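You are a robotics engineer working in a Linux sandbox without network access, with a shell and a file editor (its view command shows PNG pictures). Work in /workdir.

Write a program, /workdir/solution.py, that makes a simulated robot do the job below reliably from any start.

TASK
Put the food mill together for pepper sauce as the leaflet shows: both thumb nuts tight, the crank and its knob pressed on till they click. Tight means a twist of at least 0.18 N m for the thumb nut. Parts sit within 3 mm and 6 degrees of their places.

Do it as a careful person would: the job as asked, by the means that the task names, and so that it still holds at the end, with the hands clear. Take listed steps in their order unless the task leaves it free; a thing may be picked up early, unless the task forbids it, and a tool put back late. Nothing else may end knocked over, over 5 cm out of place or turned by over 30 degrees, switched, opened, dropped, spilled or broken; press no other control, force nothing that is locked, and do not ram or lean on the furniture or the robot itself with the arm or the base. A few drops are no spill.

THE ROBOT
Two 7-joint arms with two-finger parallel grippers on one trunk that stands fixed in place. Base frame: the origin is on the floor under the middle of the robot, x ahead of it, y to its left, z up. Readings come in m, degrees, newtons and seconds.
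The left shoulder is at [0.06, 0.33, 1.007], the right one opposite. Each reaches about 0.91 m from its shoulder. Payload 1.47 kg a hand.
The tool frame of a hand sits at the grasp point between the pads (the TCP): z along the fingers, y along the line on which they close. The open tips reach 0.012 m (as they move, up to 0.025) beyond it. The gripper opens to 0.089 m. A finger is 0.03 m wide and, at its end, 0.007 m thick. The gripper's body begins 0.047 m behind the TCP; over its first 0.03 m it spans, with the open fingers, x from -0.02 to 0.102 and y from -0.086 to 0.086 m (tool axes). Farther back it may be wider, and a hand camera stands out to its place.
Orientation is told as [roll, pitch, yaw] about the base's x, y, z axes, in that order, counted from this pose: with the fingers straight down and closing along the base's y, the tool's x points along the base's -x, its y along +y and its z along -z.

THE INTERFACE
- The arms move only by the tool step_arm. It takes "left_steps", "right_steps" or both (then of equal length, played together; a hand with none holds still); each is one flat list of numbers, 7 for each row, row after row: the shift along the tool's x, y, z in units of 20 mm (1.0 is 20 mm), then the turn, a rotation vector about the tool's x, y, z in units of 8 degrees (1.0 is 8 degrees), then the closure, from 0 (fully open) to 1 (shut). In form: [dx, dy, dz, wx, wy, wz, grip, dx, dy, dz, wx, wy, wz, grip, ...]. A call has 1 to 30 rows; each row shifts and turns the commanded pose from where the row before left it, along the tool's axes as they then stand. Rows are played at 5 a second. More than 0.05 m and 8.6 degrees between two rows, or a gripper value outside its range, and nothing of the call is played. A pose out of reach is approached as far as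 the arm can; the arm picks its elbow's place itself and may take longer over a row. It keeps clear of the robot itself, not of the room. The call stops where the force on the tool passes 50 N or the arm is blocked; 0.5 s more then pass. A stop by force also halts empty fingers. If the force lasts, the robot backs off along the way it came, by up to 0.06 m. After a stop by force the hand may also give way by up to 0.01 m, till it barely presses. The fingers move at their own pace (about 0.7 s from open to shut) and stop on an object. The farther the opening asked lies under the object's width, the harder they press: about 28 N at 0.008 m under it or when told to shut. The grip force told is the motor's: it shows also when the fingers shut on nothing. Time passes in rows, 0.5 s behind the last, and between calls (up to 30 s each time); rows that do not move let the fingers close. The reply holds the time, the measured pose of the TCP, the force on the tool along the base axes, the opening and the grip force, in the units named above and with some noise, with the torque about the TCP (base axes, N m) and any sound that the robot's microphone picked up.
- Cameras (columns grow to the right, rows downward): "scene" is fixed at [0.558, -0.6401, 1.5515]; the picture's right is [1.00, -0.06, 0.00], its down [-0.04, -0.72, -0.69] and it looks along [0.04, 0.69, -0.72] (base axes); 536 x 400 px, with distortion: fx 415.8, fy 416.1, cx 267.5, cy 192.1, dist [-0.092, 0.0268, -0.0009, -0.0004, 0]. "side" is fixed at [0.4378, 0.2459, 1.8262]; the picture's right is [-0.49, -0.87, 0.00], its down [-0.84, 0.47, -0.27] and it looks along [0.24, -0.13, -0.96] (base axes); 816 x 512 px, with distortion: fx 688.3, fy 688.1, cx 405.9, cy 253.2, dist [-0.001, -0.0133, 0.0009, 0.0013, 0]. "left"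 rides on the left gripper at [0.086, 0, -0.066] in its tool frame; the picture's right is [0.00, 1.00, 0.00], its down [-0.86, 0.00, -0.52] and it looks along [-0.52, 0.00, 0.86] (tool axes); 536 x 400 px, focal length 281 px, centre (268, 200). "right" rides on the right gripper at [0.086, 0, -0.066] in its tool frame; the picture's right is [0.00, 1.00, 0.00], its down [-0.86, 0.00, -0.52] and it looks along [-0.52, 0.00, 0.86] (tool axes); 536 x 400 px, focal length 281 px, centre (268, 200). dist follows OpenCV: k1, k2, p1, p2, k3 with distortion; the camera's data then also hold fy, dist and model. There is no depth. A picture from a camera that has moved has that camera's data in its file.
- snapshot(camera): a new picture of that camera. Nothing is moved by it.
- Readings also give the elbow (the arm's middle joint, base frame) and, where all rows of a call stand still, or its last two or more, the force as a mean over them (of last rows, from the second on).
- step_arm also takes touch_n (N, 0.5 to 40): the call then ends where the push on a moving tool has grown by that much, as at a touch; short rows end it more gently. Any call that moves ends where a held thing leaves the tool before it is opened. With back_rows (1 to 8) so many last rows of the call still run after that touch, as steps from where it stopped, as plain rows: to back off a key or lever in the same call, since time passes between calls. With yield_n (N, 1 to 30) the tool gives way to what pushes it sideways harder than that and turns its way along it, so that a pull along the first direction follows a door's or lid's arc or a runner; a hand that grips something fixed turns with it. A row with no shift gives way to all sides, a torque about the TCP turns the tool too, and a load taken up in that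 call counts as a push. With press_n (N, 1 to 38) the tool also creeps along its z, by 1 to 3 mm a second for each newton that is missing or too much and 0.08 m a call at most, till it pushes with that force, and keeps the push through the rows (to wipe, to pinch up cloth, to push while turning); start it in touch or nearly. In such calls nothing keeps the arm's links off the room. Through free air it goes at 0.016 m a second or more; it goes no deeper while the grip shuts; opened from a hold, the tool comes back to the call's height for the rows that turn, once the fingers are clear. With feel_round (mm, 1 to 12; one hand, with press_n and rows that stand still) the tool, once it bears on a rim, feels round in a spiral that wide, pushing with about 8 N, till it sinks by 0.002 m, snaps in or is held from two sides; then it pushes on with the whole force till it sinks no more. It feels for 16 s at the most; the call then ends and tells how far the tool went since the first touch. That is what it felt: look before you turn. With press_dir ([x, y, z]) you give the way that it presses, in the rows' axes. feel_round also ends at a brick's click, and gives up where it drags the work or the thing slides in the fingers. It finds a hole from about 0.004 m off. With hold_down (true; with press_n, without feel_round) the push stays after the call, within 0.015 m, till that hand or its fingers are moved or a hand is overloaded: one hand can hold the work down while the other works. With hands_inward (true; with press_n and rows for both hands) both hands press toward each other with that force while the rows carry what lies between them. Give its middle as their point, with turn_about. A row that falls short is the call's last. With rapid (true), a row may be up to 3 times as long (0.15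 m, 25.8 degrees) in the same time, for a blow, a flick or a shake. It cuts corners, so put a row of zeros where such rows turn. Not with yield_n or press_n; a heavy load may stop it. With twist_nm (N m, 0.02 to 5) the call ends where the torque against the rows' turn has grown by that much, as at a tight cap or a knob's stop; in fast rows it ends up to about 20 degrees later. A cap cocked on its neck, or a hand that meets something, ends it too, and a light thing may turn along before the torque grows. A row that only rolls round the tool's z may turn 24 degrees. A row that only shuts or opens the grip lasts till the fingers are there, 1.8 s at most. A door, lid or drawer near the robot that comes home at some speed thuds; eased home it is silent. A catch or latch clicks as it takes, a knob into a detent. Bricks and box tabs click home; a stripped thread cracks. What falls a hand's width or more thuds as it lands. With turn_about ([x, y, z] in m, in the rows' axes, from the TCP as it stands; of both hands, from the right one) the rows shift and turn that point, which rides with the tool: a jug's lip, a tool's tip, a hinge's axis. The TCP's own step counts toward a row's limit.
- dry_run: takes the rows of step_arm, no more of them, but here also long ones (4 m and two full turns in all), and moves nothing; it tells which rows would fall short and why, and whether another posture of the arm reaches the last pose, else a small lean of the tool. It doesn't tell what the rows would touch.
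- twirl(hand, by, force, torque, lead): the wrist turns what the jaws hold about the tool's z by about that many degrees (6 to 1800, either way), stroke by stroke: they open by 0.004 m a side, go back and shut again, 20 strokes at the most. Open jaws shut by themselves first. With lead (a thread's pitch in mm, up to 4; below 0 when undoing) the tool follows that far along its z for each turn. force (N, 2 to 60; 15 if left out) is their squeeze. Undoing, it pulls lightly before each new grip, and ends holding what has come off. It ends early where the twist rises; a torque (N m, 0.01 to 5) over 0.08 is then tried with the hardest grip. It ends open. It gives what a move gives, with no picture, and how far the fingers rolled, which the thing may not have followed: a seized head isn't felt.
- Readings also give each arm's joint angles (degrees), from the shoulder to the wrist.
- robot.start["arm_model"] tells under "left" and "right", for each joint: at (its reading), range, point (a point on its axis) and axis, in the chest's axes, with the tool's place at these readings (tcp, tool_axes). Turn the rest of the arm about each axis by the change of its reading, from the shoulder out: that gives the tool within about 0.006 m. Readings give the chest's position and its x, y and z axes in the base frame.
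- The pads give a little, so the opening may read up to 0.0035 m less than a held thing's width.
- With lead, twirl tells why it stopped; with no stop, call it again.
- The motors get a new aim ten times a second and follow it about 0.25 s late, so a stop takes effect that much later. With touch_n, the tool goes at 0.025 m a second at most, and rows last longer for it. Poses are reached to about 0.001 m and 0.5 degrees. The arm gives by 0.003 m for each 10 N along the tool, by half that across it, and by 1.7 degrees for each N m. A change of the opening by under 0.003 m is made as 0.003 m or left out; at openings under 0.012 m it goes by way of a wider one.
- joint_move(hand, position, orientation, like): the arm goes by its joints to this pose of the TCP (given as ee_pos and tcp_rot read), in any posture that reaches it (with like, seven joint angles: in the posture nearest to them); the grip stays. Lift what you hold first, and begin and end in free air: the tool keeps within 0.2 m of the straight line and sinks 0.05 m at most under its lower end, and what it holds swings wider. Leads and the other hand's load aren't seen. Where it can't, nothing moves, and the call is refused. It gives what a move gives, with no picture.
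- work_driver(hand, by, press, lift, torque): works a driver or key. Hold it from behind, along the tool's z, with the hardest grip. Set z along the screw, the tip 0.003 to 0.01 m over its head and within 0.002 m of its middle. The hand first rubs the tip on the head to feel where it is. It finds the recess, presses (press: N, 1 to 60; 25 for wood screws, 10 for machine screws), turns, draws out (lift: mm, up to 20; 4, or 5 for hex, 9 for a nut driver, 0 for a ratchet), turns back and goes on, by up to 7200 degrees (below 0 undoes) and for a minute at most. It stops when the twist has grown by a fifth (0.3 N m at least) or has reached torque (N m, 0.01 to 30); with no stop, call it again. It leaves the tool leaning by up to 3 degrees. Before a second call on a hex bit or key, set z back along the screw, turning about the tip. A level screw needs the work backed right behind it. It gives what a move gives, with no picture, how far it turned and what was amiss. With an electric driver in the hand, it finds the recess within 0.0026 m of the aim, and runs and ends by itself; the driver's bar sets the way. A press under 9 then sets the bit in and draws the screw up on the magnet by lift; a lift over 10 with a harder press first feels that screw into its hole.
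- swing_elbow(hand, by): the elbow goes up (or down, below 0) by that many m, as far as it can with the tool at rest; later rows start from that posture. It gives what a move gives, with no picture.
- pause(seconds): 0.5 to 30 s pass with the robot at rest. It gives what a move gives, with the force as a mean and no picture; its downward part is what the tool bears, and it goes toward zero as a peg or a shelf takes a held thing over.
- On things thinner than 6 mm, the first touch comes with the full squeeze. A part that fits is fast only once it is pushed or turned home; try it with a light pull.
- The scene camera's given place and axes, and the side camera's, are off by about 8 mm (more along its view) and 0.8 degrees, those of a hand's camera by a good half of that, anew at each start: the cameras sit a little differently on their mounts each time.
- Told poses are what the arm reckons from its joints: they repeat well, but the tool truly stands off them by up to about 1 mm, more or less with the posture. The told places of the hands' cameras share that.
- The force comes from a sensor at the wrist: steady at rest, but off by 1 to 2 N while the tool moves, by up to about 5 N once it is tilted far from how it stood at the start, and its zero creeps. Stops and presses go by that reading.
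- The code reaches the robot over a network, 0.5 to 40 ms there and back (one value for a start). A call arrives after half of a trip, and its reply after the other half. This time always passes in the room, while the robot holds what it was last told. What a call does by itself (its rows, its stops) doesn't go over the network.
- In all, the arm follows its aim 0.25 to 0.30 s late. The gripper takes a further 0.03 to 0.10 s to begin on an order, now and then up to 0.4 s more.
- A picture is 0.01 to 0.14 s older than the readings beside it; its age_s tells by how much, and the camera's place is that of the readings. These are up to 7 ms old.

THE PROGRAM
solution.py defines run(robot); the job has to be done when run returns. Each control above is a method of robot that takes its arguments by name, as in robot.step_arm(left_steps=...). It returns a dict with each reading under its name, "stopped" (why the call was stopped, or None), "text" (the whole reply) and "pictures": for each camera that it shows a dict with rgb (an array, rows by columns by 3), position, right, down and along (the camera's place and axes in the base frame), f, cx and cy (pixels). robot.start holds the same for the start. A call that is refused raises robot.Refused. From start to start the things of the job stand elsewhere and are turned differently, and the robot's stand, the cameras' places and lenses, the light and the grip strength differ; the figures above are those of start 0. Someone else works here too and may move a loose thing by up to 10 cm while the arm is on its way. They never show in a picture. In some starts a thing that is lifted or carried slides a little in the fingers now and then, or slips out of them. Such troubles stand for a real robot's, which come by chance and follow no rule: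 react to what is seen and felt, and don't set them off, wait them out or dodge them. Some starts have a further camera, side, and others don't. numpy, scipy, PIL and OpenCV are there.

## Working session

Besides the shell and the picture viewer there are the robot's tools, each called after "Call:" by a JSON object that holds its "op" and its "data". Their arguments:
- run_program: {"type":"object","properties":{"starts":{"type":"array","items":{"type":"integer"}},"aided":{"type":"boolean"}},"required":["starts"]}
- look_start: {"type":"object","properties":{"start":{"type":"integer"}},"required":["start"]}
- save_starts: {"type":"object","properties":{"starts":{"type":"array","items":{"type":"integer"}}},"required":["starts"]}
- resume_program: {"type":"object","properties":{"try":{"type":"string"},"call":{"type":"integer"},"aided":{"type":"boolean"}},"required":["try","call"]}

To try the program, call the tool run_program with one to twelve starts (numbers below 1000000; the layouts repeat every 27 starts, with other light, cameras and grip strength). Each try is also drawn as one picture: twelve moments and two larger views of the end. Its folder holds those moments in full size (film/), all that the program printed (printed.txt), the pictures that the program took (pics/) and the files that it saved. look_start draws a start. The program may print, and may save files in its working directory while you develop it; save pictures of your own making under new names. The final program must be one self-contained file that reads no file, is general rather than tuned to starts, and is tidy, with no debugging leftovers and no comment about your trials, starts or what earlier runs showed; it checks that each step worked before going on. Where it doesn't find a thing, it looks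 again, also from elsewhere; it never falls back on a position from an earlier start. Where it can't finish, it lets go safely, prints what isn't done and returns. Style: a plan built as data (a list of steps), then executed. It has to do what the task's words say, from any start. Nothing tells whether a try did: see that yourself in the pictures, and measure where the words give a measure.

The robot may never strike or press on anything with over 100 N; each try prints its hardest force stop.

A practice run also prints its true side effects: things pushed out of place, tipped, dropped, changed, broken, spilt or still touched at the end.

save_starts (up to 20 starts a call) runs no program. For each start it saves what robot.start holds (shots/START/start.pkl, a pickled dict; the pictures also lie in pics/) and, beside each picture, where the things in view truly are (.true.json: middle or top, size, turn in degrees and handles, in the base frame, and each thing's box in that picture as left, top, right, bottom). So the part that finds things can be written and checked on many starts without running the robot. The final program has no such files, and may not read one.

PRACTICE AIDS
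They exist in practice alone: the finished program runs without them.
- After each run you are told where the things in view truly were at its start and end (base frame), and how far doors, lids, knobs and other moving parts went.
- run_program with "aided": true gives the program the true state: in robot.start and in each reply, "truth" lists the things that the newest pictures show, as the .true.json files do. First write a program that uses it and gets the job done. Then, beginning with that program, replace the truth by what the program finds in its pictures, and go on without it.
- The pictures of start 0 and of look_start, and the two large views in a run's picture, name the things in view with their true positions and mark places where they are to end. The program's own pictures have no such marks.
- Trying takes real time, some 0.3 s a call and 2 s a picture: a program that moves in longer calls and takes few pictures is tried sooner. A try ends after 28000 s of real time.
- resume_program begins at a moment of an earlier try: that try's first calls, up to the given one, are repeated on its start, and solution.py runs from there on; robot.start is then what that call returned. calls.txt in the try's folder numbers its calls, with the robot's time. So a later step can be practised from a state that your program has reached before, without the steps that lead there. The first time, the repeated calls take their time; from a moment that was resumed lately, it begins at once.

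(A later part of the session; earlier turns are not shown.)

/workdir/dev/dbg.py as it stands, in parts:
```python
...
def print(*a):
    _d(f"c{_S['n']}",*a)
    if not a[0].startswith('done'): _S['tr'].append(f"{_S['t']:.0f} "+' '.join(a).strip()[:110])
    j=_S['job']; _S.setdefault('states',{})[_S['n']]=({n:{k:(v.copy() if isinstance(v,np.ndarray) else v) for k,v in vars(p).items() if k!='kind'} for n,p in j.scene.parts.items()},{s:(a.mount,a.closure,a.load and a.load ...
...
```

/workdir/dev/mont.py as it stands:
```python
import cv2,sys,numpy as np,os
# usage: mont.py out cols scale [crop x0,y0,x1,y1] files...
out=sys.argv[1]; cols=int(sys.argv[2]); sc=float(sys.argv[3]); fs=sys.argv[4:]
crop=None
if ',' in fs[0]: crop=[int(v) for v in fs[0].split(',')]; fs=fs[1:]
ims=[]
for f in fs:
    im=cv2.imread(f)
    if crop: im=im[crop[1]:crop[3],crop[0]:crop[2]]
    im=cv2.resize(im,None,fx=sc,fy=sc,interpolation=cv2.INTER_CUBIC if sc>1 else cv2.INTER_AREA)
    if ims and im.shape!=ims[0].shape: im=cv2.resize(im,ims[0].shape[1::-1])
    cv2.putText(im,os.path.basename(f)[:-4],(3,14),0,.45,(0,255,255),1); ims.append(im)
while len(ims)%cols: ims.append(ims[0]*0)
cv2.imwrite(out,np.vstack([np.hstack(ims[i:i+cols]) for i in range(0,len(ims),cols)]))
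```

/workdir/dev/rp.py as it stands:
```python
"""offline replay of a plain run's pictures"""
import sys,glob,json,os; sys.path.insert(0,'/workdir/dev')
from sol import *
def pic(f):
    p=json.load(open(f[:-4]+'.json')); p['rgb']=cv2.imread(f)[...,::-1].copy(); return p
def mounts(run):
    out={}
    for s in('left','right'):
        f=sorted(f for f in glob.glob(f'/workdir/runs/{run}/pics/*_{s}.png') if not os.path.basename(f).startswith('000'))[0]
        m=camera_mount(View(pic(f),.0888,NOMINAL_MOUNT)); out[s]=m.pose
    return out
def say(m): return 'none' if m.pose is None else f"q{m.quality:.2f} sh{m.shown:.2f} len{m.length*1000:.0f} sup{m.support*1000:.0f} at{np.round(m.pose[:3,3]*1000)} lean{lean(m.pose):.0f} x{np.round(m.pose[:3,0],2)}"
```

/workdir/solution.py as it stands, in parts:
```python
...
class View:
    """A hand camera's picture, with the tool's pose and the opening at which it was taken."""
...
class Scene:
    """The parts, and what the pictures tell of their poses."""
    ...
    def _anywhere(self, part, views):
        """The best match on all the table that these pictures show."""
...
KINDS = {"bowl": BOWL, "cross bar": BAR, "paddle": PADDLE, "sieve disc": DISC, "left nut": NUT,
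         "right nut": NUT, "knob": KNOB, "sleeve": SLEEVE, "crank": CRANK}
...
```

Call:
{"op": "run_program", "data": {"starts": [112,113,114,115,116,117,118,119,120,121,122,123], "aided": false}}

```text
start 112: the program ran to its end; ended at 497 s after 318 calls; force stops 0; side effects: none; picture: runs/034_start112/film.png
truly, at the start (base frame, m): food mill bowl middle [0.705, 0.099, 0.815], turned -95.0 degrees; sieve disc middle [0.575, 0.291, 0.751], turned -178.0 degrees; mill paddle middle [0.812, 0.302, 0.799], turned -99.0 degrees; spacer sleeve middle [0.66, 0.332, 0.751], turned -163.0 degrees; cross bar middle [0.688, -0.076, 0.748], turned 7.0 degrees; thumb nut middle [0.54, -0.079, 0.748], turned -157.0 degrees; thumb nut middle [0.586, -0.151, 0.748], turned 147.0 degrees; mill crank middle [0.767, -0.21, 0.751], turned -88.0 degrees; crank knob middle [0.665, -0.15, 0.759], turned -160.0 degrees
truly, at the end (base frame, m): food mill bowl middle [0.705, 0.097, 0.815], turned -95.0 degrees; sieve disc middle [0.657, 0.103, 0.811], turned -178.0 degrees; mill paddle middle [0.656, 0.103, 0.861], turned -95.0 degrees; spacer sleeve middle [0.657, 0.103, 0.858], turned -164.0 degrees; cross bar middle [0.657, 0.103, 0.879], turned 85.0 degrees; thumb nut middle [0.665, 0.198, 0.889], turned -125.0 degrees; thumb nut middle [0.646, 0.007, 0.889], turned 163.0 degrees; mill crank middle [0.654, 0.073, 0.915], turned -96.0 degrees; crank knob middle [0.65, 0.039, 0.929], turned -159.0 degrees; gift box left front ear middle [0.57, -0.551, 0.741], turned to -0.0 degrees (shut 90.0, open 0.0); rubber bung middle [0.618, 0.549, 0.753], turned 180.0 degrees; gift box left inner wall middle [0.649, -0.479, 0.741], turned to -0.0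 degrees (shut 90.0, open 0.0); gift box left wall top middle [0.649, -0.51, 0.741], turned to -0.0 degrees (shut 90.0, open 0.0); gift box left outer wall middle [0.649, -0.541, 0.741], turned to -0.0 degrees (shut 90.0, open 0.0); jar lid middle [0.598, 0.659, 0.757], turned 180.0 degrees; airlock cap middle [0.713, 0.564, 0.748], turned 180.0 degrees
truly, parts that move: gift box left front ear turns from 90 (shut) to 0 (open) degrees: -0 at the start, -0 to -0 on the way, -0 at the end; gift box left inner wall turns from 90 (shut) to 0 (open) degrees: -0 at the start, -0 to -0 on the way, -0 at the end; gift box left wall top turns from 90 (shut) to 0 (open) degrees: -0 at the start, -0 to -0 on the way, -0 at the end; gift box left outer wall turns from 90 (shut) to 0 (open) degrees: -0 at the start, -0 to -0 on the way, -0 at the end; gift box front wall turns from 90 (shut) to 0 (open) degrees: 0 at the start, 0 to 0 on the way, 0 at the end; gift box left back ear turns from 90 (shut) to 0 (open) degrees: 0 at the start, 0 to 0 on the way, 0 at the end; gift box left lid wing turns from 90 (shut) to 0 (open) degrees: 0 at the start, 0 to 0 on the way, 0 at the end
done: find the parts
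done: put the sieve disc into the bowl
done: put the paddle on the disc's pin
done: put the sleeve on the shaft
done: put the cross bar on
done: start the left thumb nut
done: tighten the left thumb nut
done: start the right thumb nut
done: tighten the right thumb nut
done: put the crank on the shaft
done: press the crank till it clicks
done: put the knob on the crank
done: press the knob till it clicks
done: see that the crank lies along the bar
done: take the hands clear
The food mill is put together.

start 113: the program ran to its end; ended at 624 s after 372 calls; force stops 0; side effects: none; picture: runs/034_start113/film.png
truly, at the start (base frame, m): food mill bowl middle [0.721, 0.092, 0.815], turned -86.0 degrees; sieve disc middle [0.612, 0.294, 0.751], turned -177.0 degrees; mill paddle middle [0.746, 0.32, 0.799], turned -106.0 degrees; spacer sleeve middle [0.686, 0.409, 0.751], turned 146.0 degrees; cross bar middle [0.689, -0.063, 0.748], turned -3.0 degrees; thumb nut middle [0.558, -0.143, 0.748], turned -151.0 degrees; thumb nut middle [0.578, -0.237, 0.748], turned 168.0 degrees; mill crank middle [0.652, -0.206, 0.751], turned -81.0 degrees; crank knob middle [0.823, -0.172, 0.759], turned -177.0 degrees
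truly, at the end (base frame, m): food mill bowl middle [0.721, 0.087, 0.815], turned -88.0 degrees; sieve disc middle [0.674, 0.085, 0.811], turned -179.0 degrees; mill paddle middle [0.673, 0.085, 0.861], turned -88.0 degrees; spacer sleeve middle [0.674, 0.085, 0.858], turned 130.0 degrees; cross bar middle [0.673, 0.085, 0.879], turned -88.0 degrees; thumb nut middle [0.669, 0.181, 0.889], turned -124.0 degrees; thumb nut middle [0.676, -0.011, 0.889], turned 180.0 degrees; mill crank middle [0.674, 0.055, 0.915], turned -89.0 degrees; crank knob middle [0.675, 0.021, 0.929], turned -179.0 degrees; gift box left front ear middle [0.571, -0.55, 0.741], turned to -0.0 degrees (shut 90.0, open 0.0); rubber bung middle [0.618, 0.549, 0.753], turned -180.0 degrees; gift box left inner wall middle [0.649, -0.479, 0.741], turned to -0.0 degrees (shut 90.0, open 0.0); gift box left wall top middle [0.649, -0.51, 0.741], turned to -0.0 degrees (shut 90.0, open 0.0); gift box left outer wall middle [0.649, -0.541, 0.741], turned to -0.0 degrees (shut 90.0, open 0.0); jar lid middle [0.598, 0.659, 0.757], turned -180.0 degrees; airlock cap middle [0.713, 0.564, 0.748], turned 180.0 degrees
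truly, parts that move: gift box left front ear turns from 90 (shut) to 0 (open) degrees: -0 at the start, -0 to -0 on the way, -0 at the end; gift box left inner wall turns from 90 (shut) to 0 (open) degrees: -0 at the start, -0 to -0 on the way, -0 at the end; gift box left wall top turns from 90 (shut) to 0 (open) degrees: -0 at the start, -0 to -0 on the way, -0 at the end; gift box left outer wall turns from 90 (shut) to 0 (open) degrees: -0 at the start, -0 to -0 on the way, -0 at the end; gift box front wall turns from 90 (shut) to 0 (open) degrees: 0 at the start, 0 to 0 on the way, 0 at the end; gift box left back ear turns from 90 (shut) to 0 (open) degrees: 0 at the start, 0 to 0 on the way, 0 at the end; gift box left lid wing turns from 90 (shut) to 0 (open) degrees: 0 at the start, 0 to 0 on the way, 0 at the end
done: find the parts
done: put the sieve disc into the bowl
done: put the paddle on the disc's pin
done: put the sleeve on the shaft
done: put the cross bar on
done: start the left thumb nut
done: tighten the left thumb nut
  trouble: the fingers have no hold on the right nut
  trouble: the right nut needs another grip
done: start the right thumb nut
done: tighten the right thumb nut
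done: put the crank on the shaft
done: press the crank till it clicks
done: put the knob on the crank
done: press the knob till it clicks
done: see that the crank lies along the bar
done: take the hands clear
The food mill is put together.

start 114: the program ran to its end; ended at 495 s after 279 calls; force stops 0; side effects: fm nut on the floor; picture: runs/034_start114/film.png
truly, at the start (base frame, m): food mill bowl middle [0.695, 0.097, 0.815], turned -97.0 degrees; sieve disc middle [0.595, 0.294, 0.751], turned 180.0 degrees; mill paddle middle [0.814, 0.318, 0.799], turned -114.0 degrees; spacer sleeve middle [0.574, 0.382, 0.751], turned 164.0 degrees; cross bar middle [0.673, -0.068, 0.748], turned 6.0 degrees; thumb nut middle [0.624, -0.184, 0.748], turned -158.0 degrees; thumb nut middle [0.578, -0.246, 0.748], turned 152.0 degrees; mill crank middle [0.75, -0.219, 0.751], turned -125.0 degrees; crank knob middle [0.718, -0.129, 0.759], turned 164.0 degrees
truly, at the end (base frame, m): food mill bowl middle [0.692, 0.101, 0.815], turned -98.0 degrees; sieve disc middle [0.645, 0.107, 0.811], turned 170.0 degrees; mill paddle middle [0.644, 0.108, 0.861], turned -97.0 degrees; spacer sleeve middle [0.644, 0.108, 0.858], turned 163.0 degrees; cross bar middle [0.644, 0.108, 0.879], turned 82.0 degrees; thumb nut middle [0.656, 0.203, 0.889], turned -127.0 degrees; thumb nut middle [0.565, 1.13, 0.014], turned -15.0 degrees; mill crank middle [0.75, -0.219, 0.751], turned -125.0 degrees; crank knob middle [0.718, -0.129, 0.759], turned 164.0 degrees; rubber bung middle [0.618, 0.549, 0.753], turned 180.0 degrees; gift box left front ear middle [0.57, -0.551, 0.741], turned to -0.0 degrees (shut 90.0, open 0.0); gift box left inner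 wall middle [0.649, -0.479, 0.741], turned to -0.0 degrees (shut 90.0, open 0.0); gift box left wall top middle [0.649, -0.51, 0.741], turned to -0.0 degrees (shut 90.0, open 0.0); gift box left outer wall middle [0.649, -0.541, 0.741], turned to -0.0 degrees (shut 90.0, open 0.0); jar lid middle [0.598, 0.659, 0.757], turned 180.0 degrees; airlock cap middle [0.713, 0.564, 0.748], turned 180.0 degrees
truly, parts that move: gift box left front ear turns from 90 (shut) to 0 (open) degrees: -0 at the start, -0 to -0 on the way, -0 at the end; gift box left inner wall turns from 90 (shut) to 0 (open) degrees: -0 at the start, -0 to -0 on the way, -0 at the end; gift box left wall top turns from 90 (shut) to 0 (open) degrees: -0 at the start, -0 to -0 on the way, -0 at the end; gift box left outer wall turns from 90 (shut) to 0 (open) degrees: -0 at the start, -0 to -0 on the way, -0 at the end; gift box front wall turns from 90 (shut) to 0 (open) degrees: 0 at the start, 0 to 0 on the way, 0 at the end; gift box left back ear turns from 90 (shut) to 0 (open) degrees: 0 at the start, 0 to 0 on the way, 0 at the end; gift box back wall turns from 90 (shut) to 0 (open) degrees: -0 at the start, -0 to -0 on the way, -0 at the end; gift box left lid wing turns from 90 (shut) to 0 (open) degrees: 0 at the start, 0 to 0 on the way, 0 at the end
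done: find the parts
done: put the sieve disc into the bowl
done: put the paddle on the disc's pin
done: put the sleeve on the shaft
done: put the cross bar on
done: start the left thumb nut
done: tighten the left thumb nut
  trouble: the right nut slipped out of the fingers
  trouble: no hand gets at the right nut where it lies
  trouble: the right nut is nowhere to be seen
done: let go
done: take the hands clear
not done: start the right thumb nut; tighten the right thumb nut; put the crank on the shaft; press the crank till it clicks; put the knob on the crank; press the knob till it clicks; see that the crank lies along the bar

start 115: the program ran to its end; ended at 818 s after 482 calls; force stops 0; side effects: none; picture: runs/034_start115/film.png
truly, at the start (base frame, m): food mill bowl middle [0.766, 0.11, 0.815], turned -88.0 degrees; sieve disc middle [0.572, 0.298, 0.751], turned 172.0 degrees; mill paddle middle [0.754, 0.318, 0.799], turned -117.0 degrees; spacer sleeve middle [0.638, 0.411, 0.751], turned 154.0 degrees; cross bar middle [0.676, -0.077, 0.748], turned 6.0 degrees; thumb nut middle [0.562, -0.007, 0.748], turned 170.0 degrees; thumb nut middle [0.678, -0.242, 0.748], turned -174.0 degrees; mill crank middle [0.641, -0.162, 0.751], turned -112.0 degrees; crank knob middle [0.746, -0.141, 0.759], turned -165.0 degrees
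truly, at the end (base frame, m): food mill bowl middle [0.755, 0.112, 0.815], turned -94.0 degrees; sieve disc middle [0.707, 0.116, 0.811], turned 166.0 degrees; mill paddle middle [0.707, 0.116, 0.861], turned -93.0 degrees; spacer sleeve middle [0.707, 0.116, 0.858], turned 131.0 degrees; cross bar middle [0.706, 0.115, 0.879], turned -95.0 degrees; thumb nut middle [0.714, 0.211, 0.889], turned 178.0 degrees; thumb nut middle [0.699, 0.02, 0.889], turned 178.0 degrees; mill crank middle [0.704, 0.086, 0.915], turned -95.0 degrees; crank knob middle [0.701, 0.052, 0.929], turned -151.0 degrees; gift box left front ear middle [0.57, -0.551, 0.741], turned to -0.0 degrees (shut 90.0, open 0.0); rubber bung middle [0.618, 0.549, 0.753], turned 180.0 degrees; gift box left inner wall middle [0.649, -0.479, 0.741], turned to -0.0 degrees (shut 90.0, open 0.0); gift box left wall top middle [0.649, -0.51, 0.741], turned to -0.0 degrees (shut 90.0, open 0.0); gift box left outer wall middle [0.649, -0.541, 0.741], turned to -0.0 degrees (shut 90.0, open 0.0); jar lid middle [0.598, 0.659, 0.757], turned 180.0 degrees; airlock cap middle [0.713, 0.564, 0.748], turned 180.0 degrees
truly, parts that move: gift box left front ear turns from 90 (shut) to 0 (open) degrees: -0 at the start, -0 to -0 on the way, -0 at the end; gift box left inner wall turns from 90 (shut) to 0 (open) degrees: -0 at the start, -0 to -0 on the way, -0 at the end; gift box left wall top turns from 90 (shut) to 0 (open) degrees: -0 at the start, -0 to -0 on the way, -0 at the end; gift box left outer wall turns from 90 (shut) to 0 (open) degrees: -0 at the start, -0 to -0 on the way, -0 at the end; gift box front wall turns from 90 (shut) to 0 (open) degrees: 0 at the start, 0 to 0 on the way, 0 at the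 end; gift box left back ear turns from 90 (shut) to 0 (open) degrees: 0 at the start, 0 to 0 on the way, 0 at the end; gift box left lid wing turns from 90 (shut) to 0 (open) degrees: 0 at the start, 0 to 0 on the way, 0 at the end
done: find the parts
done: put the sieve disc into the bowl
done: put the paddle on the disc's pin
done: put the sleeve on the shaft
done: put the cross bar on
done: start the left thumb nut
done: tighten the left thumb nut
  trouble: the right nut slipped out of the fingers
  trouble: the right nut slipped out of the fingers
done: start the right thumb nut
done: tighten the right thumb nut
done: put the crank on the shaft
done: press the crank till it clicks
done: put the knob on the crank
done: press the knob till it clicks
done: see that the crank lies along the bar
done: take the hands clear
The food mill is put together.

start 116: the program ran to its end; ended at 514 s after 325 calls; force stops 0; side effects: none; picture: runs/034_start116/film.png
truly, at the start (base frame, m): food mill bowl middle [0.691, 0.083, 0.815], turned -88.0 degrees; sieve disc middle [0.588, 0.283, 0.751], turned 178.0 degrees; mill paddle middle [0.77, 0.317, 0.799], turned -92.0 degrees; spacer sleeve middle [0.681, 0.289, 0.751], turned -159.0 degrees; cross bar middle [0.711, -0.079, 0.748], turned 1.0 degrees; thumb nut middle [0.609, -0.127, 0.748], turned 176.0 degrees; thumb nut middle [0.578, -0.212, 0.748], turned 175.0 degrees; mill crank middle [0.648, -0.2, 0.751], turned -72.0 degrees; crank knob middle [0.722, -0.188, 0.759], turned -153.0 degrees
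truly, at the end (base frame, m): food mill bowl middle [0.688, 0.085, 0.815], turned -87.0 degrees; sieve disc middle [0.64, 0.082, 0.811], turned 179.0 degrees; mill paddle middle [0.64, 0.083, 0.861], turned -88.0 degrees; spacer sleeve middle [0.641, 0.083, 0.858], turned -160.0 degrees; cross bar middle [0.64, 0.083, 0.879], turned 93.0 degrees; thumb nut middle [0.634, 0.178, 0.889], turned -151.0 degrees; thumb nut middle [0.644, -0.013, 0.889], turned -164.0 degrees; mill crank middle [0.642, 0.052, 0.915], turned -87.0 degrees; crank knob middle [0.644, 0.019, 0.929], turned -154.0 degrees; rubber bung middle [0.618, 0.549, 0.753], turned 180.0 degrees; gift box left front ear middle [0.57, -0.551, 0.741], turned to -0.0 degrees (shut 90.0, open 0.0); gift box left inner wall middle [0.649, -0.479, 0.741], turned to -0.0 degrees (shut 90.0, open 0.0); gift box left wall top middle [0.649, -0.51, 0.741], turned to -0.0 degrees (shut 90.0, open 0.0); gift box left outer wall middle [0.649, -0.541, 0.741], turned to -0.0 degrees (shut 90.0, open 0.0); jar lid middle [0.598, 0.659, 0.757], turned 180.0 degrees; airlock cap middle [0.713, 0.564, 0.748], turned 180.0 degrees
truly, parts that move: gift box left front ear turns from 90 (shut) to 0 (open) degrees: -0 at the start, -0 to -0 on the way, -0 at the end; gift box left inner wall turns from 90 (shut) to 0 (open) degrees: -0 at the start, -0 to -0 on the way, -0 at the end; gift box left wall top turns from 90 (shut) to 0 (open) degrees: -0 at the start, -0 to -0 on the way, -0 at the end; gift box left outer wall turns from 90 (shut) to 0 (open) degrees: -0 at the start, -0 to -0 on the way, -0 at the end; gift box front wall turns from 90 (shut) to 0 (open) degrees: 0 at the start, 0 to 0 on the way, 0 at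 the end; gift box left back ear turns from 90 (shut) to 0 (open) degrees: 0 at the start, 0 to 0 on the way, 0 at the end; gift box left lid wing turns from 90 (shut) to 0 (open) degrees: 0 at the start, 0 to 0 on the way, 0 at the end
done: find the parts
done: put the sieve disc into the bowl
done: put the paddle on the disc's pin
done: put the sleeve on the shaft
done: put the cross bar on
done: start the left thumb nut
done: tighten the left thumb nut
done: start the right thumb nut
done: tighten the right thumb nut
done: put the crank on the shaft
done: press the crank till it clicks
done: put the knob on the crank
done: press the knob till it clicks
done: see that the crank lies along the bar
done: take the hands clear
The food mill is put together.

start 117: the program ran to its end; ended at 628 s after 376 calls; force stops 0; side effects: none; picture: runs/034_start117/film.png
truly, at the start (base frame, m): food mill bowl middle [0.734, 0.105, 0.815], turned -92.0 degrees; sieve disc middle [0.595, 0.294, 0.751], turned -180.0 degrees; mill paddle middle [0.75, 0.308, 0.799], turned -62.0 degrees; spacer sleeve middle [0.641, 0.41, 0.751], turned 150.0 degrees; cross bar middle [0.72, -0.064, 0.748], turned -6.0 degrees; thumb nut middle [0.542, -0.005, 0.748], turned 175.0 degrees; thumb nut middle [0.533, -0.108, 0.748], turned 177.0 degrees; mill crank middle [0.666, -0.218, 0.751], turned -81.0 degrees; crank knob middle [0.734, -0.158, 0.759], turned -165.0 degrees
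truly, at the end (base frame, m): food mill bowl middle [0.73, 0.104, 0.815], turned -91.0 degrees; sieve disc middle [0.682, 0.105, 0.811], turned -178.0 degrees; mill paddle middle [0.681, 0.105, 0.861], turned -90.0 degrees; spacer sleeve middle [0.681, 0.104, 0.858], turned 137.0 degrees; cross bar middle [0.681, 0.105, 0.879], turned -91.0 degrees; thumb nut middle [0.683, 0.201, 0.889], turned -168.0 degrees; thumb nut middle [0.679, 0.009, 0.889], turned 169.0 degrees; mill crank middle [0.681, 0.074, 0.915], turned -90.0 degrees; crank knob middle [0.681, 0.041, 0.929], turned -149.0 degrees; rubber bung middle [0.618, 0.549, 0.753], turned -180.0 degrees; gift box left front ear middle [0.571, -0.55, 0.741], turned to -0.0 degrees (shut 90.0, open 0.0); gift box left inner wall middle [0.649, -0.479, 0.741], turned to -0.0 degrees (shut 90.0, open 0.0); gift box left wall top middle [0.649, -0.51, 0.741], turned to -0.0 degrees (shut 90.0, open 0.0); gift box left outer wall middle [0.649, -0.541, 0.741], turned to -0.0 degrees (shut 90.0, open 0.0); jar lid middle [0.598, 0.659, 0.757], turned -180.0 degrees; airlock cap middle [0.713, 0.564, 0.748], turned 180.0 degrees
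truly, parts that move: gift box left front ear turns from 90 (shut) to 0 (open) degrees: -0 at the start, -0 to -0 on the way, -0 at the end; gift box left inner wall turns from 90 (shut) to 0 (open) degrees: -0 at the start, -0 to -0 on the way, -0 at the end; gift box left wall top turns from 90 (shut) to 0 (open) degrees: -0 at the start, -0 to -0 on the way, -0 at the end; gift box left outer wall turns from 90 (shut) to 0 (open) degrees: -0 at the start, -0 to -0 on the way, -0 at the end; gift box front wall turns from 90 (shut) to 0 (open) degrees: 0 at the start, 0 to 0 on the way, 0 at the end; gift box left back ear turns from 90 (shut) to 0 (open) degrees: 0 at the start, 0 to 0 on the way, 0 at the end
done: find the parts
done: put the sieve disc into the bowl
  trouble: the paddle isn't where it was
done: put the paddle on the disc's pin
done: put the sleeve on the shaft
done: put the cross bar on
done: start the left thumb nut
done: tighten the left thumb nut
done: start the right thumb nut
done: tighten the right thumb nut
done: put the crank on the shaft
done: press the crank till it clicks
done: put the knob on the crank
done: press the knob till it clicks
done: see that the crank lies along the bar
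done: take the hands clear
The food mill is put together.

start 118: the program ran to its end; ended at 593 s after 352 calls; force stops 0; side effects: none; picture: runs/034_start118/film.png
truly, at the start (base frame, m): food mill bowl middle [0.716, 0.09, 0.815], turned -86.0 degrees; sieve disc middle [0.616, 0.288, 0.751], turned 175.0 degrees; mill paddle middle [0.79, 0.314, 0.799], turned -68.0 degrees; spacer sleeve middle [0.694, 0.41, 0.751], turned 149.0 degrees; cross bar middle [0.652, -0.065, 0.748], turned 2.0 degrees; thumb nut middle [0.556, -0.142, 0.748], turned -159.0 degrees; thumb nut middle [0.559, -0.244, 0.748], turned -158.0 degrees; mill crank middle [0.631, -0.166, 0.751], turned -115.0 degrees; crank knob middle [0.718, -0.166, 0.759], turned -145.0 degrees
truly, at the end (base frame, m): food mill bowl middle [0.714, 0.087, 0.815], turned -86.0 degrees; sieve disc middle [0.666, 0.084, 0.811], turned 174.0 degrees; mill paddle middle [0.666, 0.084, 0.861], turned -89.0 degrees; spacer sleeve middle [0.667, 0.084, 0.858], turned 145.0 degrees; cross bar middle [0.665, 0.084, 0.879], turned -86.0 degrees; thumb nut middle [0.658, 0.179, 0.889], turned -128.0 degrees; thumb nut middle [0.672, -0.012, 0.889], turned -159.0 degrees; mill crank middle [0.667, 0.053, 0.915], turned -88.0 degrees; crank knob middle [0.669, 0.02, 0.929], turned -150.0 degrees; rubber bung middle [0.618, 0.549, 0.753], turned 180.0 degrees; gift box left front ear middle [0.57, -0.551, 0.741], turned to -0.0 degrees (shut 90.0, open 0.0); gift box left inner wall middle [0.649, -0.479, 0.741], turned to -0.0 degrees (shut 90.0, open 0.0); gift box left wall top middle [0.649, -0.51, 0.741], turned to -0.0 degrees (shut 90.0, open 0.0); gift box left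 outer wall middle [0.649, -0.541, 0.741], turned to -0.0 degrees (shut 90.0, open 0.0); jar lid middle [0.598, 0.659, 0.757], turned 180.0 degrees; airlock cap middle [0.713, 0.564, 0.748], turned 180.0 degrees
truly, parts that move: gift box left front ear turns from 90 (shut) to 0 (open) degrees: -0 at the start, -0 to -0 on the way, -0 at the end; gift box left inner wall turns from 90 (shut) to 0 (open) degrees: -0 at the start, -0 to -0 on the way, -0 at the end; gift box left wall top turns from 90 (shut) to 0 (open) degrees: -0 at the start, -0 to -0 on the way, -0 at the end; gift box left outer wall turns from 90 (shut) to 0 (open) degrees: -0 at the start, -0 to -0 on the way, -0 at the end; gift box front wall turns from 90 (shut) to 0 (open) degrees: 0 at the start, 0 to 0 on the way, 0 at the end; gift box left back ear turns from 90 (shut) to 0 (open) degrees: 0 at the start, 0 to 0 on the way, 0 at the end
done: find the parts
done: put the sieve disc into the bowl
done: put the paddle on the disc's pin
done: put the sleeve on the shaft
done: put the cross bar on
done: start the left thumb nut
done: tighten the left thumb nut
done: start the right thumb nut
done: tighten the right thumb nut
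done: put the crank on the shaft
done: press the crank till it clicks
done: put the knob on the crank
done: press the knob till it clicks
done: see that the crank lies along the bar
done: take the hands clear
The food mill is put together.

start 119: the program ran to its end; ended at 597 s after 363 calls; force stops 0; side effects: none; picture: runs/034_start119/film.png
truly, at the start (base frame, m): food mill bowl middle [0.689, 0.095, 0.815], turned -89.0 degrees; sieve disc middle [0.574, 0.326, 0.751], turned 171.0 degrees; mill paddle middle [0.756, 0.324, 0.799], turned -71.0 degrees; spacer sleeve middle [0.668, 0.396, 0.751], turned -175.0 degrees; cross bar middle [0.706, -0.075, 0.748], turned 6.0 degrees; thumb nut middle [0.541, -0.145, 0.748], turned 171.0 degrees; thumb nut middle [0.687, -0.189, 0.748], turned -152.0 degrees; mill crank middle [0.615, -0.191, 0.751], turned -87.0 degrees; crank knob middle [0.755, -0.135, 0.759], turned 168.0 degrees
truly, at the end (base frame, m): food mill bowl middle [0.689, 0.09, 0.815], turned -91.0 degrees; sieve disc middle [0.64, 0.091, 0.811], turned 168.0 degrees; mill paddle middle [0.641, 0.092, 0.861], turned -90.0 degrees; spacer sleeve middle [0.641, 0.092, 0.858], turned -176.0 degrees; cross bar middle [0.64, 0.091, 0.879], turned 89.0 degrees; thumb nut middle [0.64, 0.187, 0.889], turned -160.0 degrees; thumb nut middle [0.638, -0.005, 0.889], turned -123.0 degrees; mill crank middle [0.64, 0.061, 0.915], turned -91.0 degrees; crank knob middle [0.639, 0.028, 0.929], turned 167.0 degrees; rubber bung middle [0.618, 0.549, 0.753], turned 180.0 degrees; gift box left front ear middle [0.57, -0.551, 0.741], turned to -0.0 degrees (shut 90.0, open 0.0); gift box left inner wall middle [0.649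, -0.479, 0.741], turned to -0.0 degrees (shut 90.0, open 0.0); gift box left wall top middle [0.649, -0.51, 0.741], turned to -0.0 degrees (shut 90.0, open 0.0); gift box left outer wall middle [0.649, -0.541, 0.741], turned to -0.0 degrees (shut 90.0, open 0.0); jar lid middle [0.598, 0.659, 0.757], turned 180.0 degrees; airlock cap middle [0.713, 0.564, 0.748], turned 180.0 degrees
truly, parts that move: gift box left front ear turns from 90 (shut) to 0 (open) degrees: -0 at the start, -0 to -0 on the way, -0 at the end; gift box left inner wall turns from 90 (shut) to 0 (open) degrees: -0 at the start, -0 to -0 on the way, -0 at the end; gift box left wall top turns from 90 (shut) to 0 (open) degrees: -0 at the start, -0 to -0 on the way, -0 at the end; gift box left outer wall turns from 90 (shut) to 0 (open) degrees: -0 at the start, -0 to -0 on the way, -0 at the end; gift box front wall turns from 90 (shut) to 0 (open) degrees: 0 at the start, 0 to 0 on the way, 0 at the end; gift box left back ear turns from 90 (shut) to 0 (open) degrees: 0 at the start, 0 to 0 on the way, 0 at the end; gift box left lid wing turns from 90 (shut) to 0 (open) degrees: 0 at the start, 0 to 0 on the way, 0 at the end
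done: find the parts
done: put the sieve disc into the bowl
done: put the paddle on the disc's pin
done: put the sleeve on the shaft
done: put the cross bar on
done: start the left thumb nut
done: tighten the left thumb nut
  trouble: the right nut isn't where it was
done: start the right thumb nut
done: tighten the right thumb nut
  trouble: the crank slipped out of the fingers
done: put the crank on the shaft
done: press the crank till it clicks
done: put the knob on the crank
done: press the knob till it clicks
done: see that the crank lies along the bar
done: take the hands clear
The food mill is put together.

start 120: the program ran to its end; ended at 594 s after 355 calls; force stops 0; side effects: none; picture: runs/034_start120/film.png
truly, at the start (base frame, m): food mill bowl middle [0.723, 0.091, 0.815], turned -93.0 degrees; sieve disc middle [0.64, 0.287, 0.751], turned -167.0 degrees; mill paddle middle [0.824, 0.288, 0.799], turned -100.0 degrees; spacer sleeve middle [0.535, 0.363, 0.751], turned 147.0 degrees; cross bar middle [0.698, -0.076, 0.748], turned -7.0 degrees; thumb nut middle [0.683, -0.203, 0.748], turned 152.0 degrees; thumb nut middle [0.576, -0.228, 0.748], turned 163.0 degrees; mill crank middle [0.764, -0.21, 0.751], turned -109.0 degrees; crank knob middle [0.676, -0.143, 0.759], turned -175.0 degrees
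truly, at the end (base frame, m): food mill bowl middle [0.723, 0.091, 0.815], turned -93.0 degrees; sieve disc middle [0.674, 0.095, 0.811], turned -168.0 degrees; mill paddle middle [0.674, 0.094, 0.861], turned -92.0 degrees; spacer sleeve middle [0.674, 0.094, 0.858], turned 148.0 degrees; cross bar middle [0.674, 0.093, 0.879], turned 87.0 degrees; thumb nut middle [0.669, -0.002, 0.889], turned 164.0 degrees; thumb nut middle [0.679, 0.19, 0.889], turned 135.0 degrees; mill crank middle [0.672, 0.064, 0.915], turned -94.0 degrees; crank knob middle [0.67, 0.031, 0.929], turned -175.0 degrees; rubber bung middle [0.618, 0.549, 0.753], turned 180.0 degrees; gift box left front ear middle [0.57, -0.551, 0.741], turned to -0.0 degrees (shut 90.0, open 0.0); gift box left inner wall middle [0.649, -0.479, 0.741], turned to -0.0 degrees (shut 90.0, open 0.0); gift box left wall top middle [0.649, -0.51, 0.741], turned to -0.0 degrees (shut 90.0, open 0.0); gift box left outer wall middle [0.649, -0.541, 0.741], turned to -0.0 degrees (shut 90.0, open 0.0); jar lid middle [0.598, 0.659, 0.757], turned 180.0 degrees; airlock cap middle [0.713, 0.564, 0.748], turned 180.0 degrees
truly, parts that move: gift box left front ear turns from 90 (shut) to 0 (open) degrees: -0 at the start, -0 to -0 on the way, -0 at the end; gift box left inner wall turns from 90 (shut) to 0 (open) degrees: -0 at the start, -0 to -0 on the way, -0 at the end; gift box left wall top turns from 90 (shut) to 0 (open) degrees: -0 at the start, -0 to -0 on the way, -0 at the end; gift box left outer wall turns from 90 (shut) to 0 (open) degrees: -0 at the start, -0 to -0 on the way, -0 at the end; gift box front wall turns from 90 (shut) to 0 (open) degrees: 0 at the start, 0 to 0 on the way, 0 at the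 end; gift box left back ear turns from 90 (shut) to 0 (open) degrees: 0 at the start, 0 to 0 on the way, 0 at the end; gift box left lid wing turns from 90 (shut) to 0 (open) degrees: 0 at the start, 0 to 0 on the way, 0 at the end
done: find the parts
done: put the sieve disc into the bowl
done: put the paddle on the disc's pin
done: put the sleeve on the shaft
done: put the cross bar on
done: start the left thumb nut
done: tighten the left thumb nut
done: start the right thumb nut
done: tighten the right thumb nut
done: put the crank on the shaft
done: press the crank till it clicks
done: put the knob on the crank
done: press the knob till it clicks
done: see that the crank lies along the bar
done: take the hands clear
The food mill is put together.

start 121: the program ran to its end; ended at 530 s after 339 calls; force stops 0; side effects: none; picture: runs/034_start121/film.png
truly, at the start (base frame, m): food mill bowl middle [0.694, 0.102, 0.815], turned -92.0 degrees; sieve disc middle [0.572, 0.309, 0.751], turned -178.0 degrees; mill paddle middle [0.771, 0.324, 0.799], turned -112.0 degrees; spacer sleeve middle [0.665, 0.349, 0.751], turned -171.0 degrees; cross bar middle [0.655, -0.068, 0.748], turned 6.0 degrees; thumb nut middle [0.538, -0.127, 0.748], turned 155.0 degrees; thumb nut middle [0.556, -0.225, 0.748], turned -163.0 degrees; mill crank middle [0.632, -0.209, 0.751], turned -107.0 degrees; crank knob middle [0.824, -0.065, 0.759], turned 169.0 degrees
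truly, at the end (base frame, m): food mill bowl middle [0.693, 0.104, 0.815], turned -93.0 degrees; sieve disc middle [0.644, 0.106, 0.811], turned -163.0 degrees; mill paddle middle [0.644, 0.107, 0.861], turned -91.0 degrees; spacer sleeve middle [0.644, 0.106, 0.858], turned -168.0 degrees; cross bar middle [0.644, 0.107, 0.879], turned 87.0 degrees; thumb nut middle [0.648, 0.202, 0.889], turned -177.0 degrees; thumb nut middle [0.639, 0.011, 0.889], turned -165.0 degrees; mill crank middle [0.643, 0.076, 0.915], turned -92.0 degrees; crank knob middle [0.642, 0.043, 0.929], turned 169.0 degrees; gift box left front ear middle [0.57, -0.551, 0.741], turned to -0.0 degrees (shut 90.0, open 0.0); rubber bung middle [0.618, 0.549, 0.753], turned 180.0 degrees; gift box left inner wall middle [0.649, -0.479, 0.741], turned to -0.0 degrees (shut 90.0, open 0.0); gift box left wall top middle [0.649, -0.51, 0.741], turned to -0.0 degrees (shut 90.0, open 0.0); gift box left outer wall middle [0.649, -0.541, 0.741], turned to -0.0 degrees (shut 90.0, open 0.0); jar lid middle [0.598, 0.659, 0.757], turned 180.0 degrees; airlock cap middle [0.713, 0.564, 0.748], turned 180.0 degrees
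truly, parts that move: gift box left front ear turns from 90 (shut) to 0 (open) degrees: -0 at the start, -0 to -0 on the way, -0 at the end; gift box left inner wall turns from 90 (shut) to 0 (open) degrees: -0 at the start, -0 to -0 on the way, -0 at the end; gift box left wall top turns from 90 (shut) to 0 (open) degrees: -0 at the start, -0 to -0 on the way, -0 at the end; gift box left outer wall turns from 90 (shut) to 0 (open) degrees: -0 at the start, -0 to -0 on the way, -0 at the end; gift box front wall turns from 90 (shut) to 0 (open) degrees: 0 at the start, 0 to 0 on the way, 0 at the end; gift box left back ear turns from 90 (shut) to 0 (open) degrees: 0 at the start, 0 to 0 on the way, 0 at the end
done: find the parts
  trouble: the sieve disc isn't where it was
done: put the sieve disc into the bowl
done: put the paddle on the disc's pin
done: put the sleeve on the shaft
done: put the cross bar on
done: start the left thumb nut
done: tighten the left thumb nut
done: start the right thumb nut
done: tighten the right thumb nut
done: put the crank on the shaft
done: press the crank till it clicks
done: put the knob on the crank
done: press the knob till it clicks
done: see that the crank lies along the bar
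done: take the hands clear
The food mill is put together.

start 122: the program ran to its end; ended at 655 s after 398 calls; force stops 0; side effects: none; picture: runs/034_start122/film.png
truly, at the start (base frame, m): food mill bowl middle [0.751, 0.101, 0.815], turned -96.0 degrees; sieve disc middle [0.576, 0.319, 0.751], turned -174.0 degrees; mill paddle middle [0.748, 0.309, 0.799], turned -75.0 degrees; spacer sleeve middle [0.742, 0.431, 0.751], turned -155.0 degrees; cross bar middle [0.711, -0.074, 0.748], turned -8.0 degrees; thumb nut middle [0.548, -0.102, 0.748], turned -180.0 degrees; thumb nut middle [0.603, -0.206, 0.748], turned -143.0 degrees; mill crank middle [0.741, -0.224, 0.751], turned -87.0 degrees; crank knob middle [0.686, -0.172, 0.759], turned -152.0 degrees
truly, at the end (base frame, m): food mill bowl middle [0.747, 0.1, 0.815], turned -95.0 degrees; sieve disc middle [0.699, 0.105, 0.811], turned -172.0 degrees; mill paddle middle [0.699, 0.105, 0.861], turned -96.0 degrees; spacer sleeve middle [0.699, 0.105, 0.858], turned -153.0 degrees; cross bar middle [0.699, 0.104, 0.879], turned -95.0 degrees; thumb nut middle [0.707, 0.2, 0.889], turned -148.0 degrees; thumb nut middle [0.689, 0.009, 0.889], turned -131.0 degrees; mill crank middle [0.696, 0.074, 0.915], turned -96.0 degrees; crank knob middle [0.693, 0.041, 0.929], turned -152.0 degrees; gift box left front ear middle [0.57, -0.551, 0.741], turned to -0.0 degrees (shut 90.0, open 0.0); rubber bung middle [0.618, 0.549, 0.753], turned 180.0 degrees; gift box left inner wall middle [0.649, -0.479, 0.741], turned to -0.0 degrees (shut 90.0, open 0.0); gift box left wall top middle [0.649, -0.51, 0.741], turned to -0.0 degrees (shut 90.0, open 0.0); gift box left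 outer wall middle [0.649, -0.541, 0.741], turned to -0.0 degrees (shut 90.0, open 0.0); jar lid middle [0.598, 0.659, 0.757], turned 180.0 degrees; airlock cap middle [0.713, 0.564, 0.748], turned 180.0 degrees
truly, parts that move: gift box left front ear turns from 90 (shut) to 0 (open) degrees: -0 at the start, -0 to -0 on the way, -0 at the end; gift box left inner wall turns from 90 (shut) to 0 (open) degrees: -0 at the start, -0 to -0 on the way, -0 at the end; gift box left wall top turns from 90 (shut) to 0 (open) degrees: -0 at the start, -0 to -0 on the way, -0 at the end; gift box left outer wall turns from 90 (shut) to 0 (open) degrees: -0 at the start, -0 to -0 on the way, -0 at the end; gift box front wall turns from 90 (shut) to 0 (open) degrees: 0 at the start, 0 to 0 on the way, 0 at the end; gift box left back ear turns from 90 (shut) to 0 (open) degrees: 0 at the start, 0 to 0 on the way, 0 at the end; gift box left lid wing turns from 90 (shut) to 0 (open) degrees: 0 at the start, 0 to 0 on the way, 0 at the end
done: find the parts
done: put the sieve disc into the bowl
done: put the paddle on the disc's pin
  trouble: the fingers have no hold on the sleeve
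  trouble: the sleeve needs another grip
  trouble: the sleeve needs another grip
done: put the sleeve on the shaft
done: put the cross bar on
done: start the left thumb nut
done: tighten the left thumb nut
done: start the right thumb nut
done: tighten the right thumb nut
done: put the crank on the shaft
done: press the crank till it clicks
done: put the knob on the crank
done: press the knob till it clicks
done: see that the crank lies along the bar
done: take the hands clear
The food mill is put together.

start 123: the program ran to its end; ended at 527 s after 331 calls; force stops 0; side effects: none; picture: runs/034_start123/film.png
truly, at the start (base frame, m): food mill bowl middle [0.694, 0.098, 0.815], turned -89.0 degrees; sieve disc middle [0.579, 0.336, 0.751], turned -179.0 degrees; mill paddle middle [0.732, 0.29, 0.799], turned -89.0 degrees; spacer sleeve middle [0.694, 0.371, 0.751], turned 171.0 degrees; cross bar middle [0.719, -0.055, 0.748], turned -2.0 degrees; thumb nut middle [0.561, -0.127, 0.748], turned -166.0 degrees; thumb nut middle [0.537, -0.213, 0.748], turned -162.0 degrees; mill crank middle [0.66, -0.141, 0.751], turned -92.0 degrees; crank knob middle [0.825, -0.153, 0.759], turned -170.0 degrees
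truly, at the end (base frame, m): food mill bowl middle [0.693, 0.098, 0.815], turned -89.0 degrees; sieve disc middle [0.645, 0.097, 0.811], turned -180.0 degrees; mill paddle middle [0.644, 0.097, 0.861], turned -89.0 degrees; spacer sleeve middle [0.645, 0.097, 0.858], turned 167.0 degrees; cross bar middle [0.644, 0.097, 0.879], turned 91.0 degrees; thumb nut middle [0.642, 0.194, 0.889], turned -133.0 degrees; thumb nut middle [0.645, 0.002, 0.889], turned -148.0 degrees; mill crank middle [0.645, 0.066, 0.915], turned -89.0 degrees; crank knob middle [0.645, 0.033, 0.929], turned -170.0 degrees; rubber bung middle [0.618, 0.549, 0.753], turned -180.0 degrees; gift box left front ear middle [0.571, -0.55, 0.741], turned to -0.0 degrees (shut 90.0, open 0.0); gift box left inner wall middle [0.649, -0.479, 0.741], turned to -0.0 degrees (shut 90.0, open 0.0); gift box left wall top middle [0.649, -0.51, 0.741], turned to -0.0 degrees (shut 90.0, open 0.0); gift box left outer wall middle [0.649, -0.541, 0.741], turned to -0.0 degrees (shut 90.0, open 0.0); jar lid middle [0.598, 0.659, 0.757], turned -180.0 degrees; airlock cap middle [0.713, 0.564, 0.748], turned 180.0 degrees
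truly, parts that move: gift box left front ear turns from 90 (shut) to 0 (open) degrees: -0 at the start, -0 to -0 on the way, -0 at the end; gift box left inner wall turns from 90 (shut) to 0 (open) degrees: -0 at the start, -0 to -0 on the way, -0 at the end; gift box left wall top turns from 90 (shut) to 0 (open) degrees: -0 at the start, -0 to -0 on the way, -0 at the end; gift box left outer wall turns from 90 (shut) to 0 (open) degrees: -0 at the start, -0 to -0 on the way, -0 at the end; gift box front wall turns from 90 (shut) to 0 (open) degrees: 0 at the start, 0 to 0 on the way, 0 at the end; gift box left back ear turns from 90 (shut) to 0 (open) degrees: 0 at the start, 0 to 0 on the way, 0 at the end; gift box left lid wing turns from 90 (shut) to 0 (open) degrees: 0 at the start, 0 to 0 on the way, 0 at the end
done: find the parts
done: put the sieve disc into the bowl
done: put the paddle on the disc's pin
  trouble: the sleeve isn't where it was
done: put the sleeve on the shaft
done: put the cross bar on
done: start the left thumb nut
done: tighten the left thumb nut
done: start the right thumb nut
done: tighten the right thumb nut
done: put the crank on the shaft
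done: press the crank till it clicks
done: put the knob on the crank
done: press the knob till it clicks
done: see that the crank lies along the bar
done: take the hands clear
The food mill is put together.
```

```bash
cd /workdir; md5sum solution.py runs/034_start123/solution.py; python3 dev/mont.py /tmp/m114.png 6 0.42 $(ls runs/034_start114/pics/*.png | tail -24 | head -12)
cat > /tmp/r6.py <<'P'
import sys; sys.path.insert(0,'/workdir/dev')
from rp import *
run='034_start114'; M=mounts(run); sc=Scene(KINDS); c=sc.parts['right nut']; c.strayed=True
for f in sorted(glob.glob(f'/workdir/runs/{run}/pics/*.png'))[-30:-14]:
    m=sc._anywhere(c,[View(pic(f),.0888,M[f[:-4].split('_')[-1]])])
    if m.quality>.5: print(os.path.basename(f),say(m)[:70])
P
timeout 250 python3 /tmp/r6.py; python3 dev/mont.py /tmp/mend.png 6 0.42 $(for s in 112 113 115 116 117 118 119 120 121 122 123; do ls runs/034_start$s/pics/*.png | tail -1; done)
```

```text
d0dfeb2cb811d9655b1f1889f09a88cc  solution.py
d0dfeb2cb811d9655b1f1889f09a88cc  runs/034_start123/solution.py
211_right.png q0.97 sh1.00 len161 sup151 at[ 579. -247.  740.] lean0 x[1. 0. 0.]
```

View /tmp/m114.png

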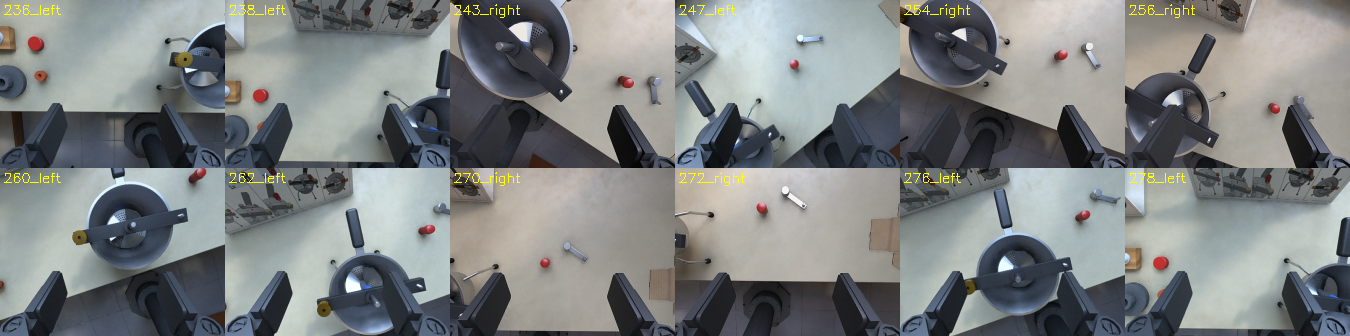

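View /tmp/mend.png

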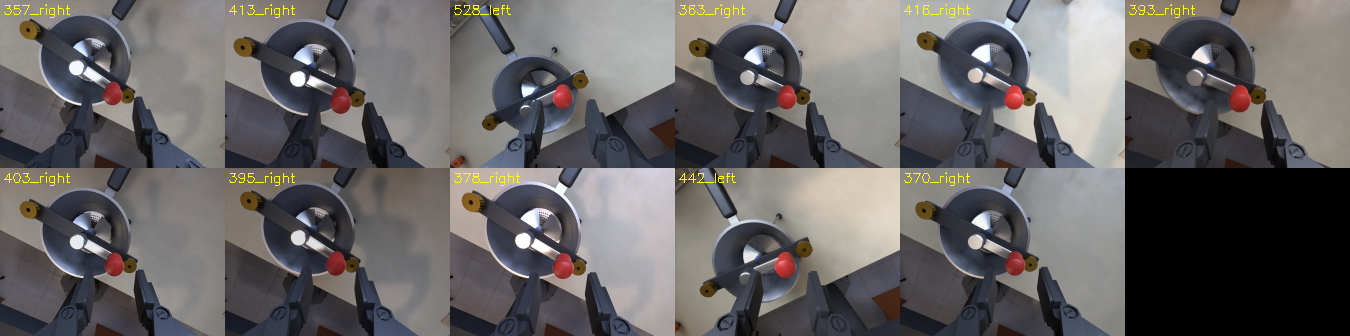

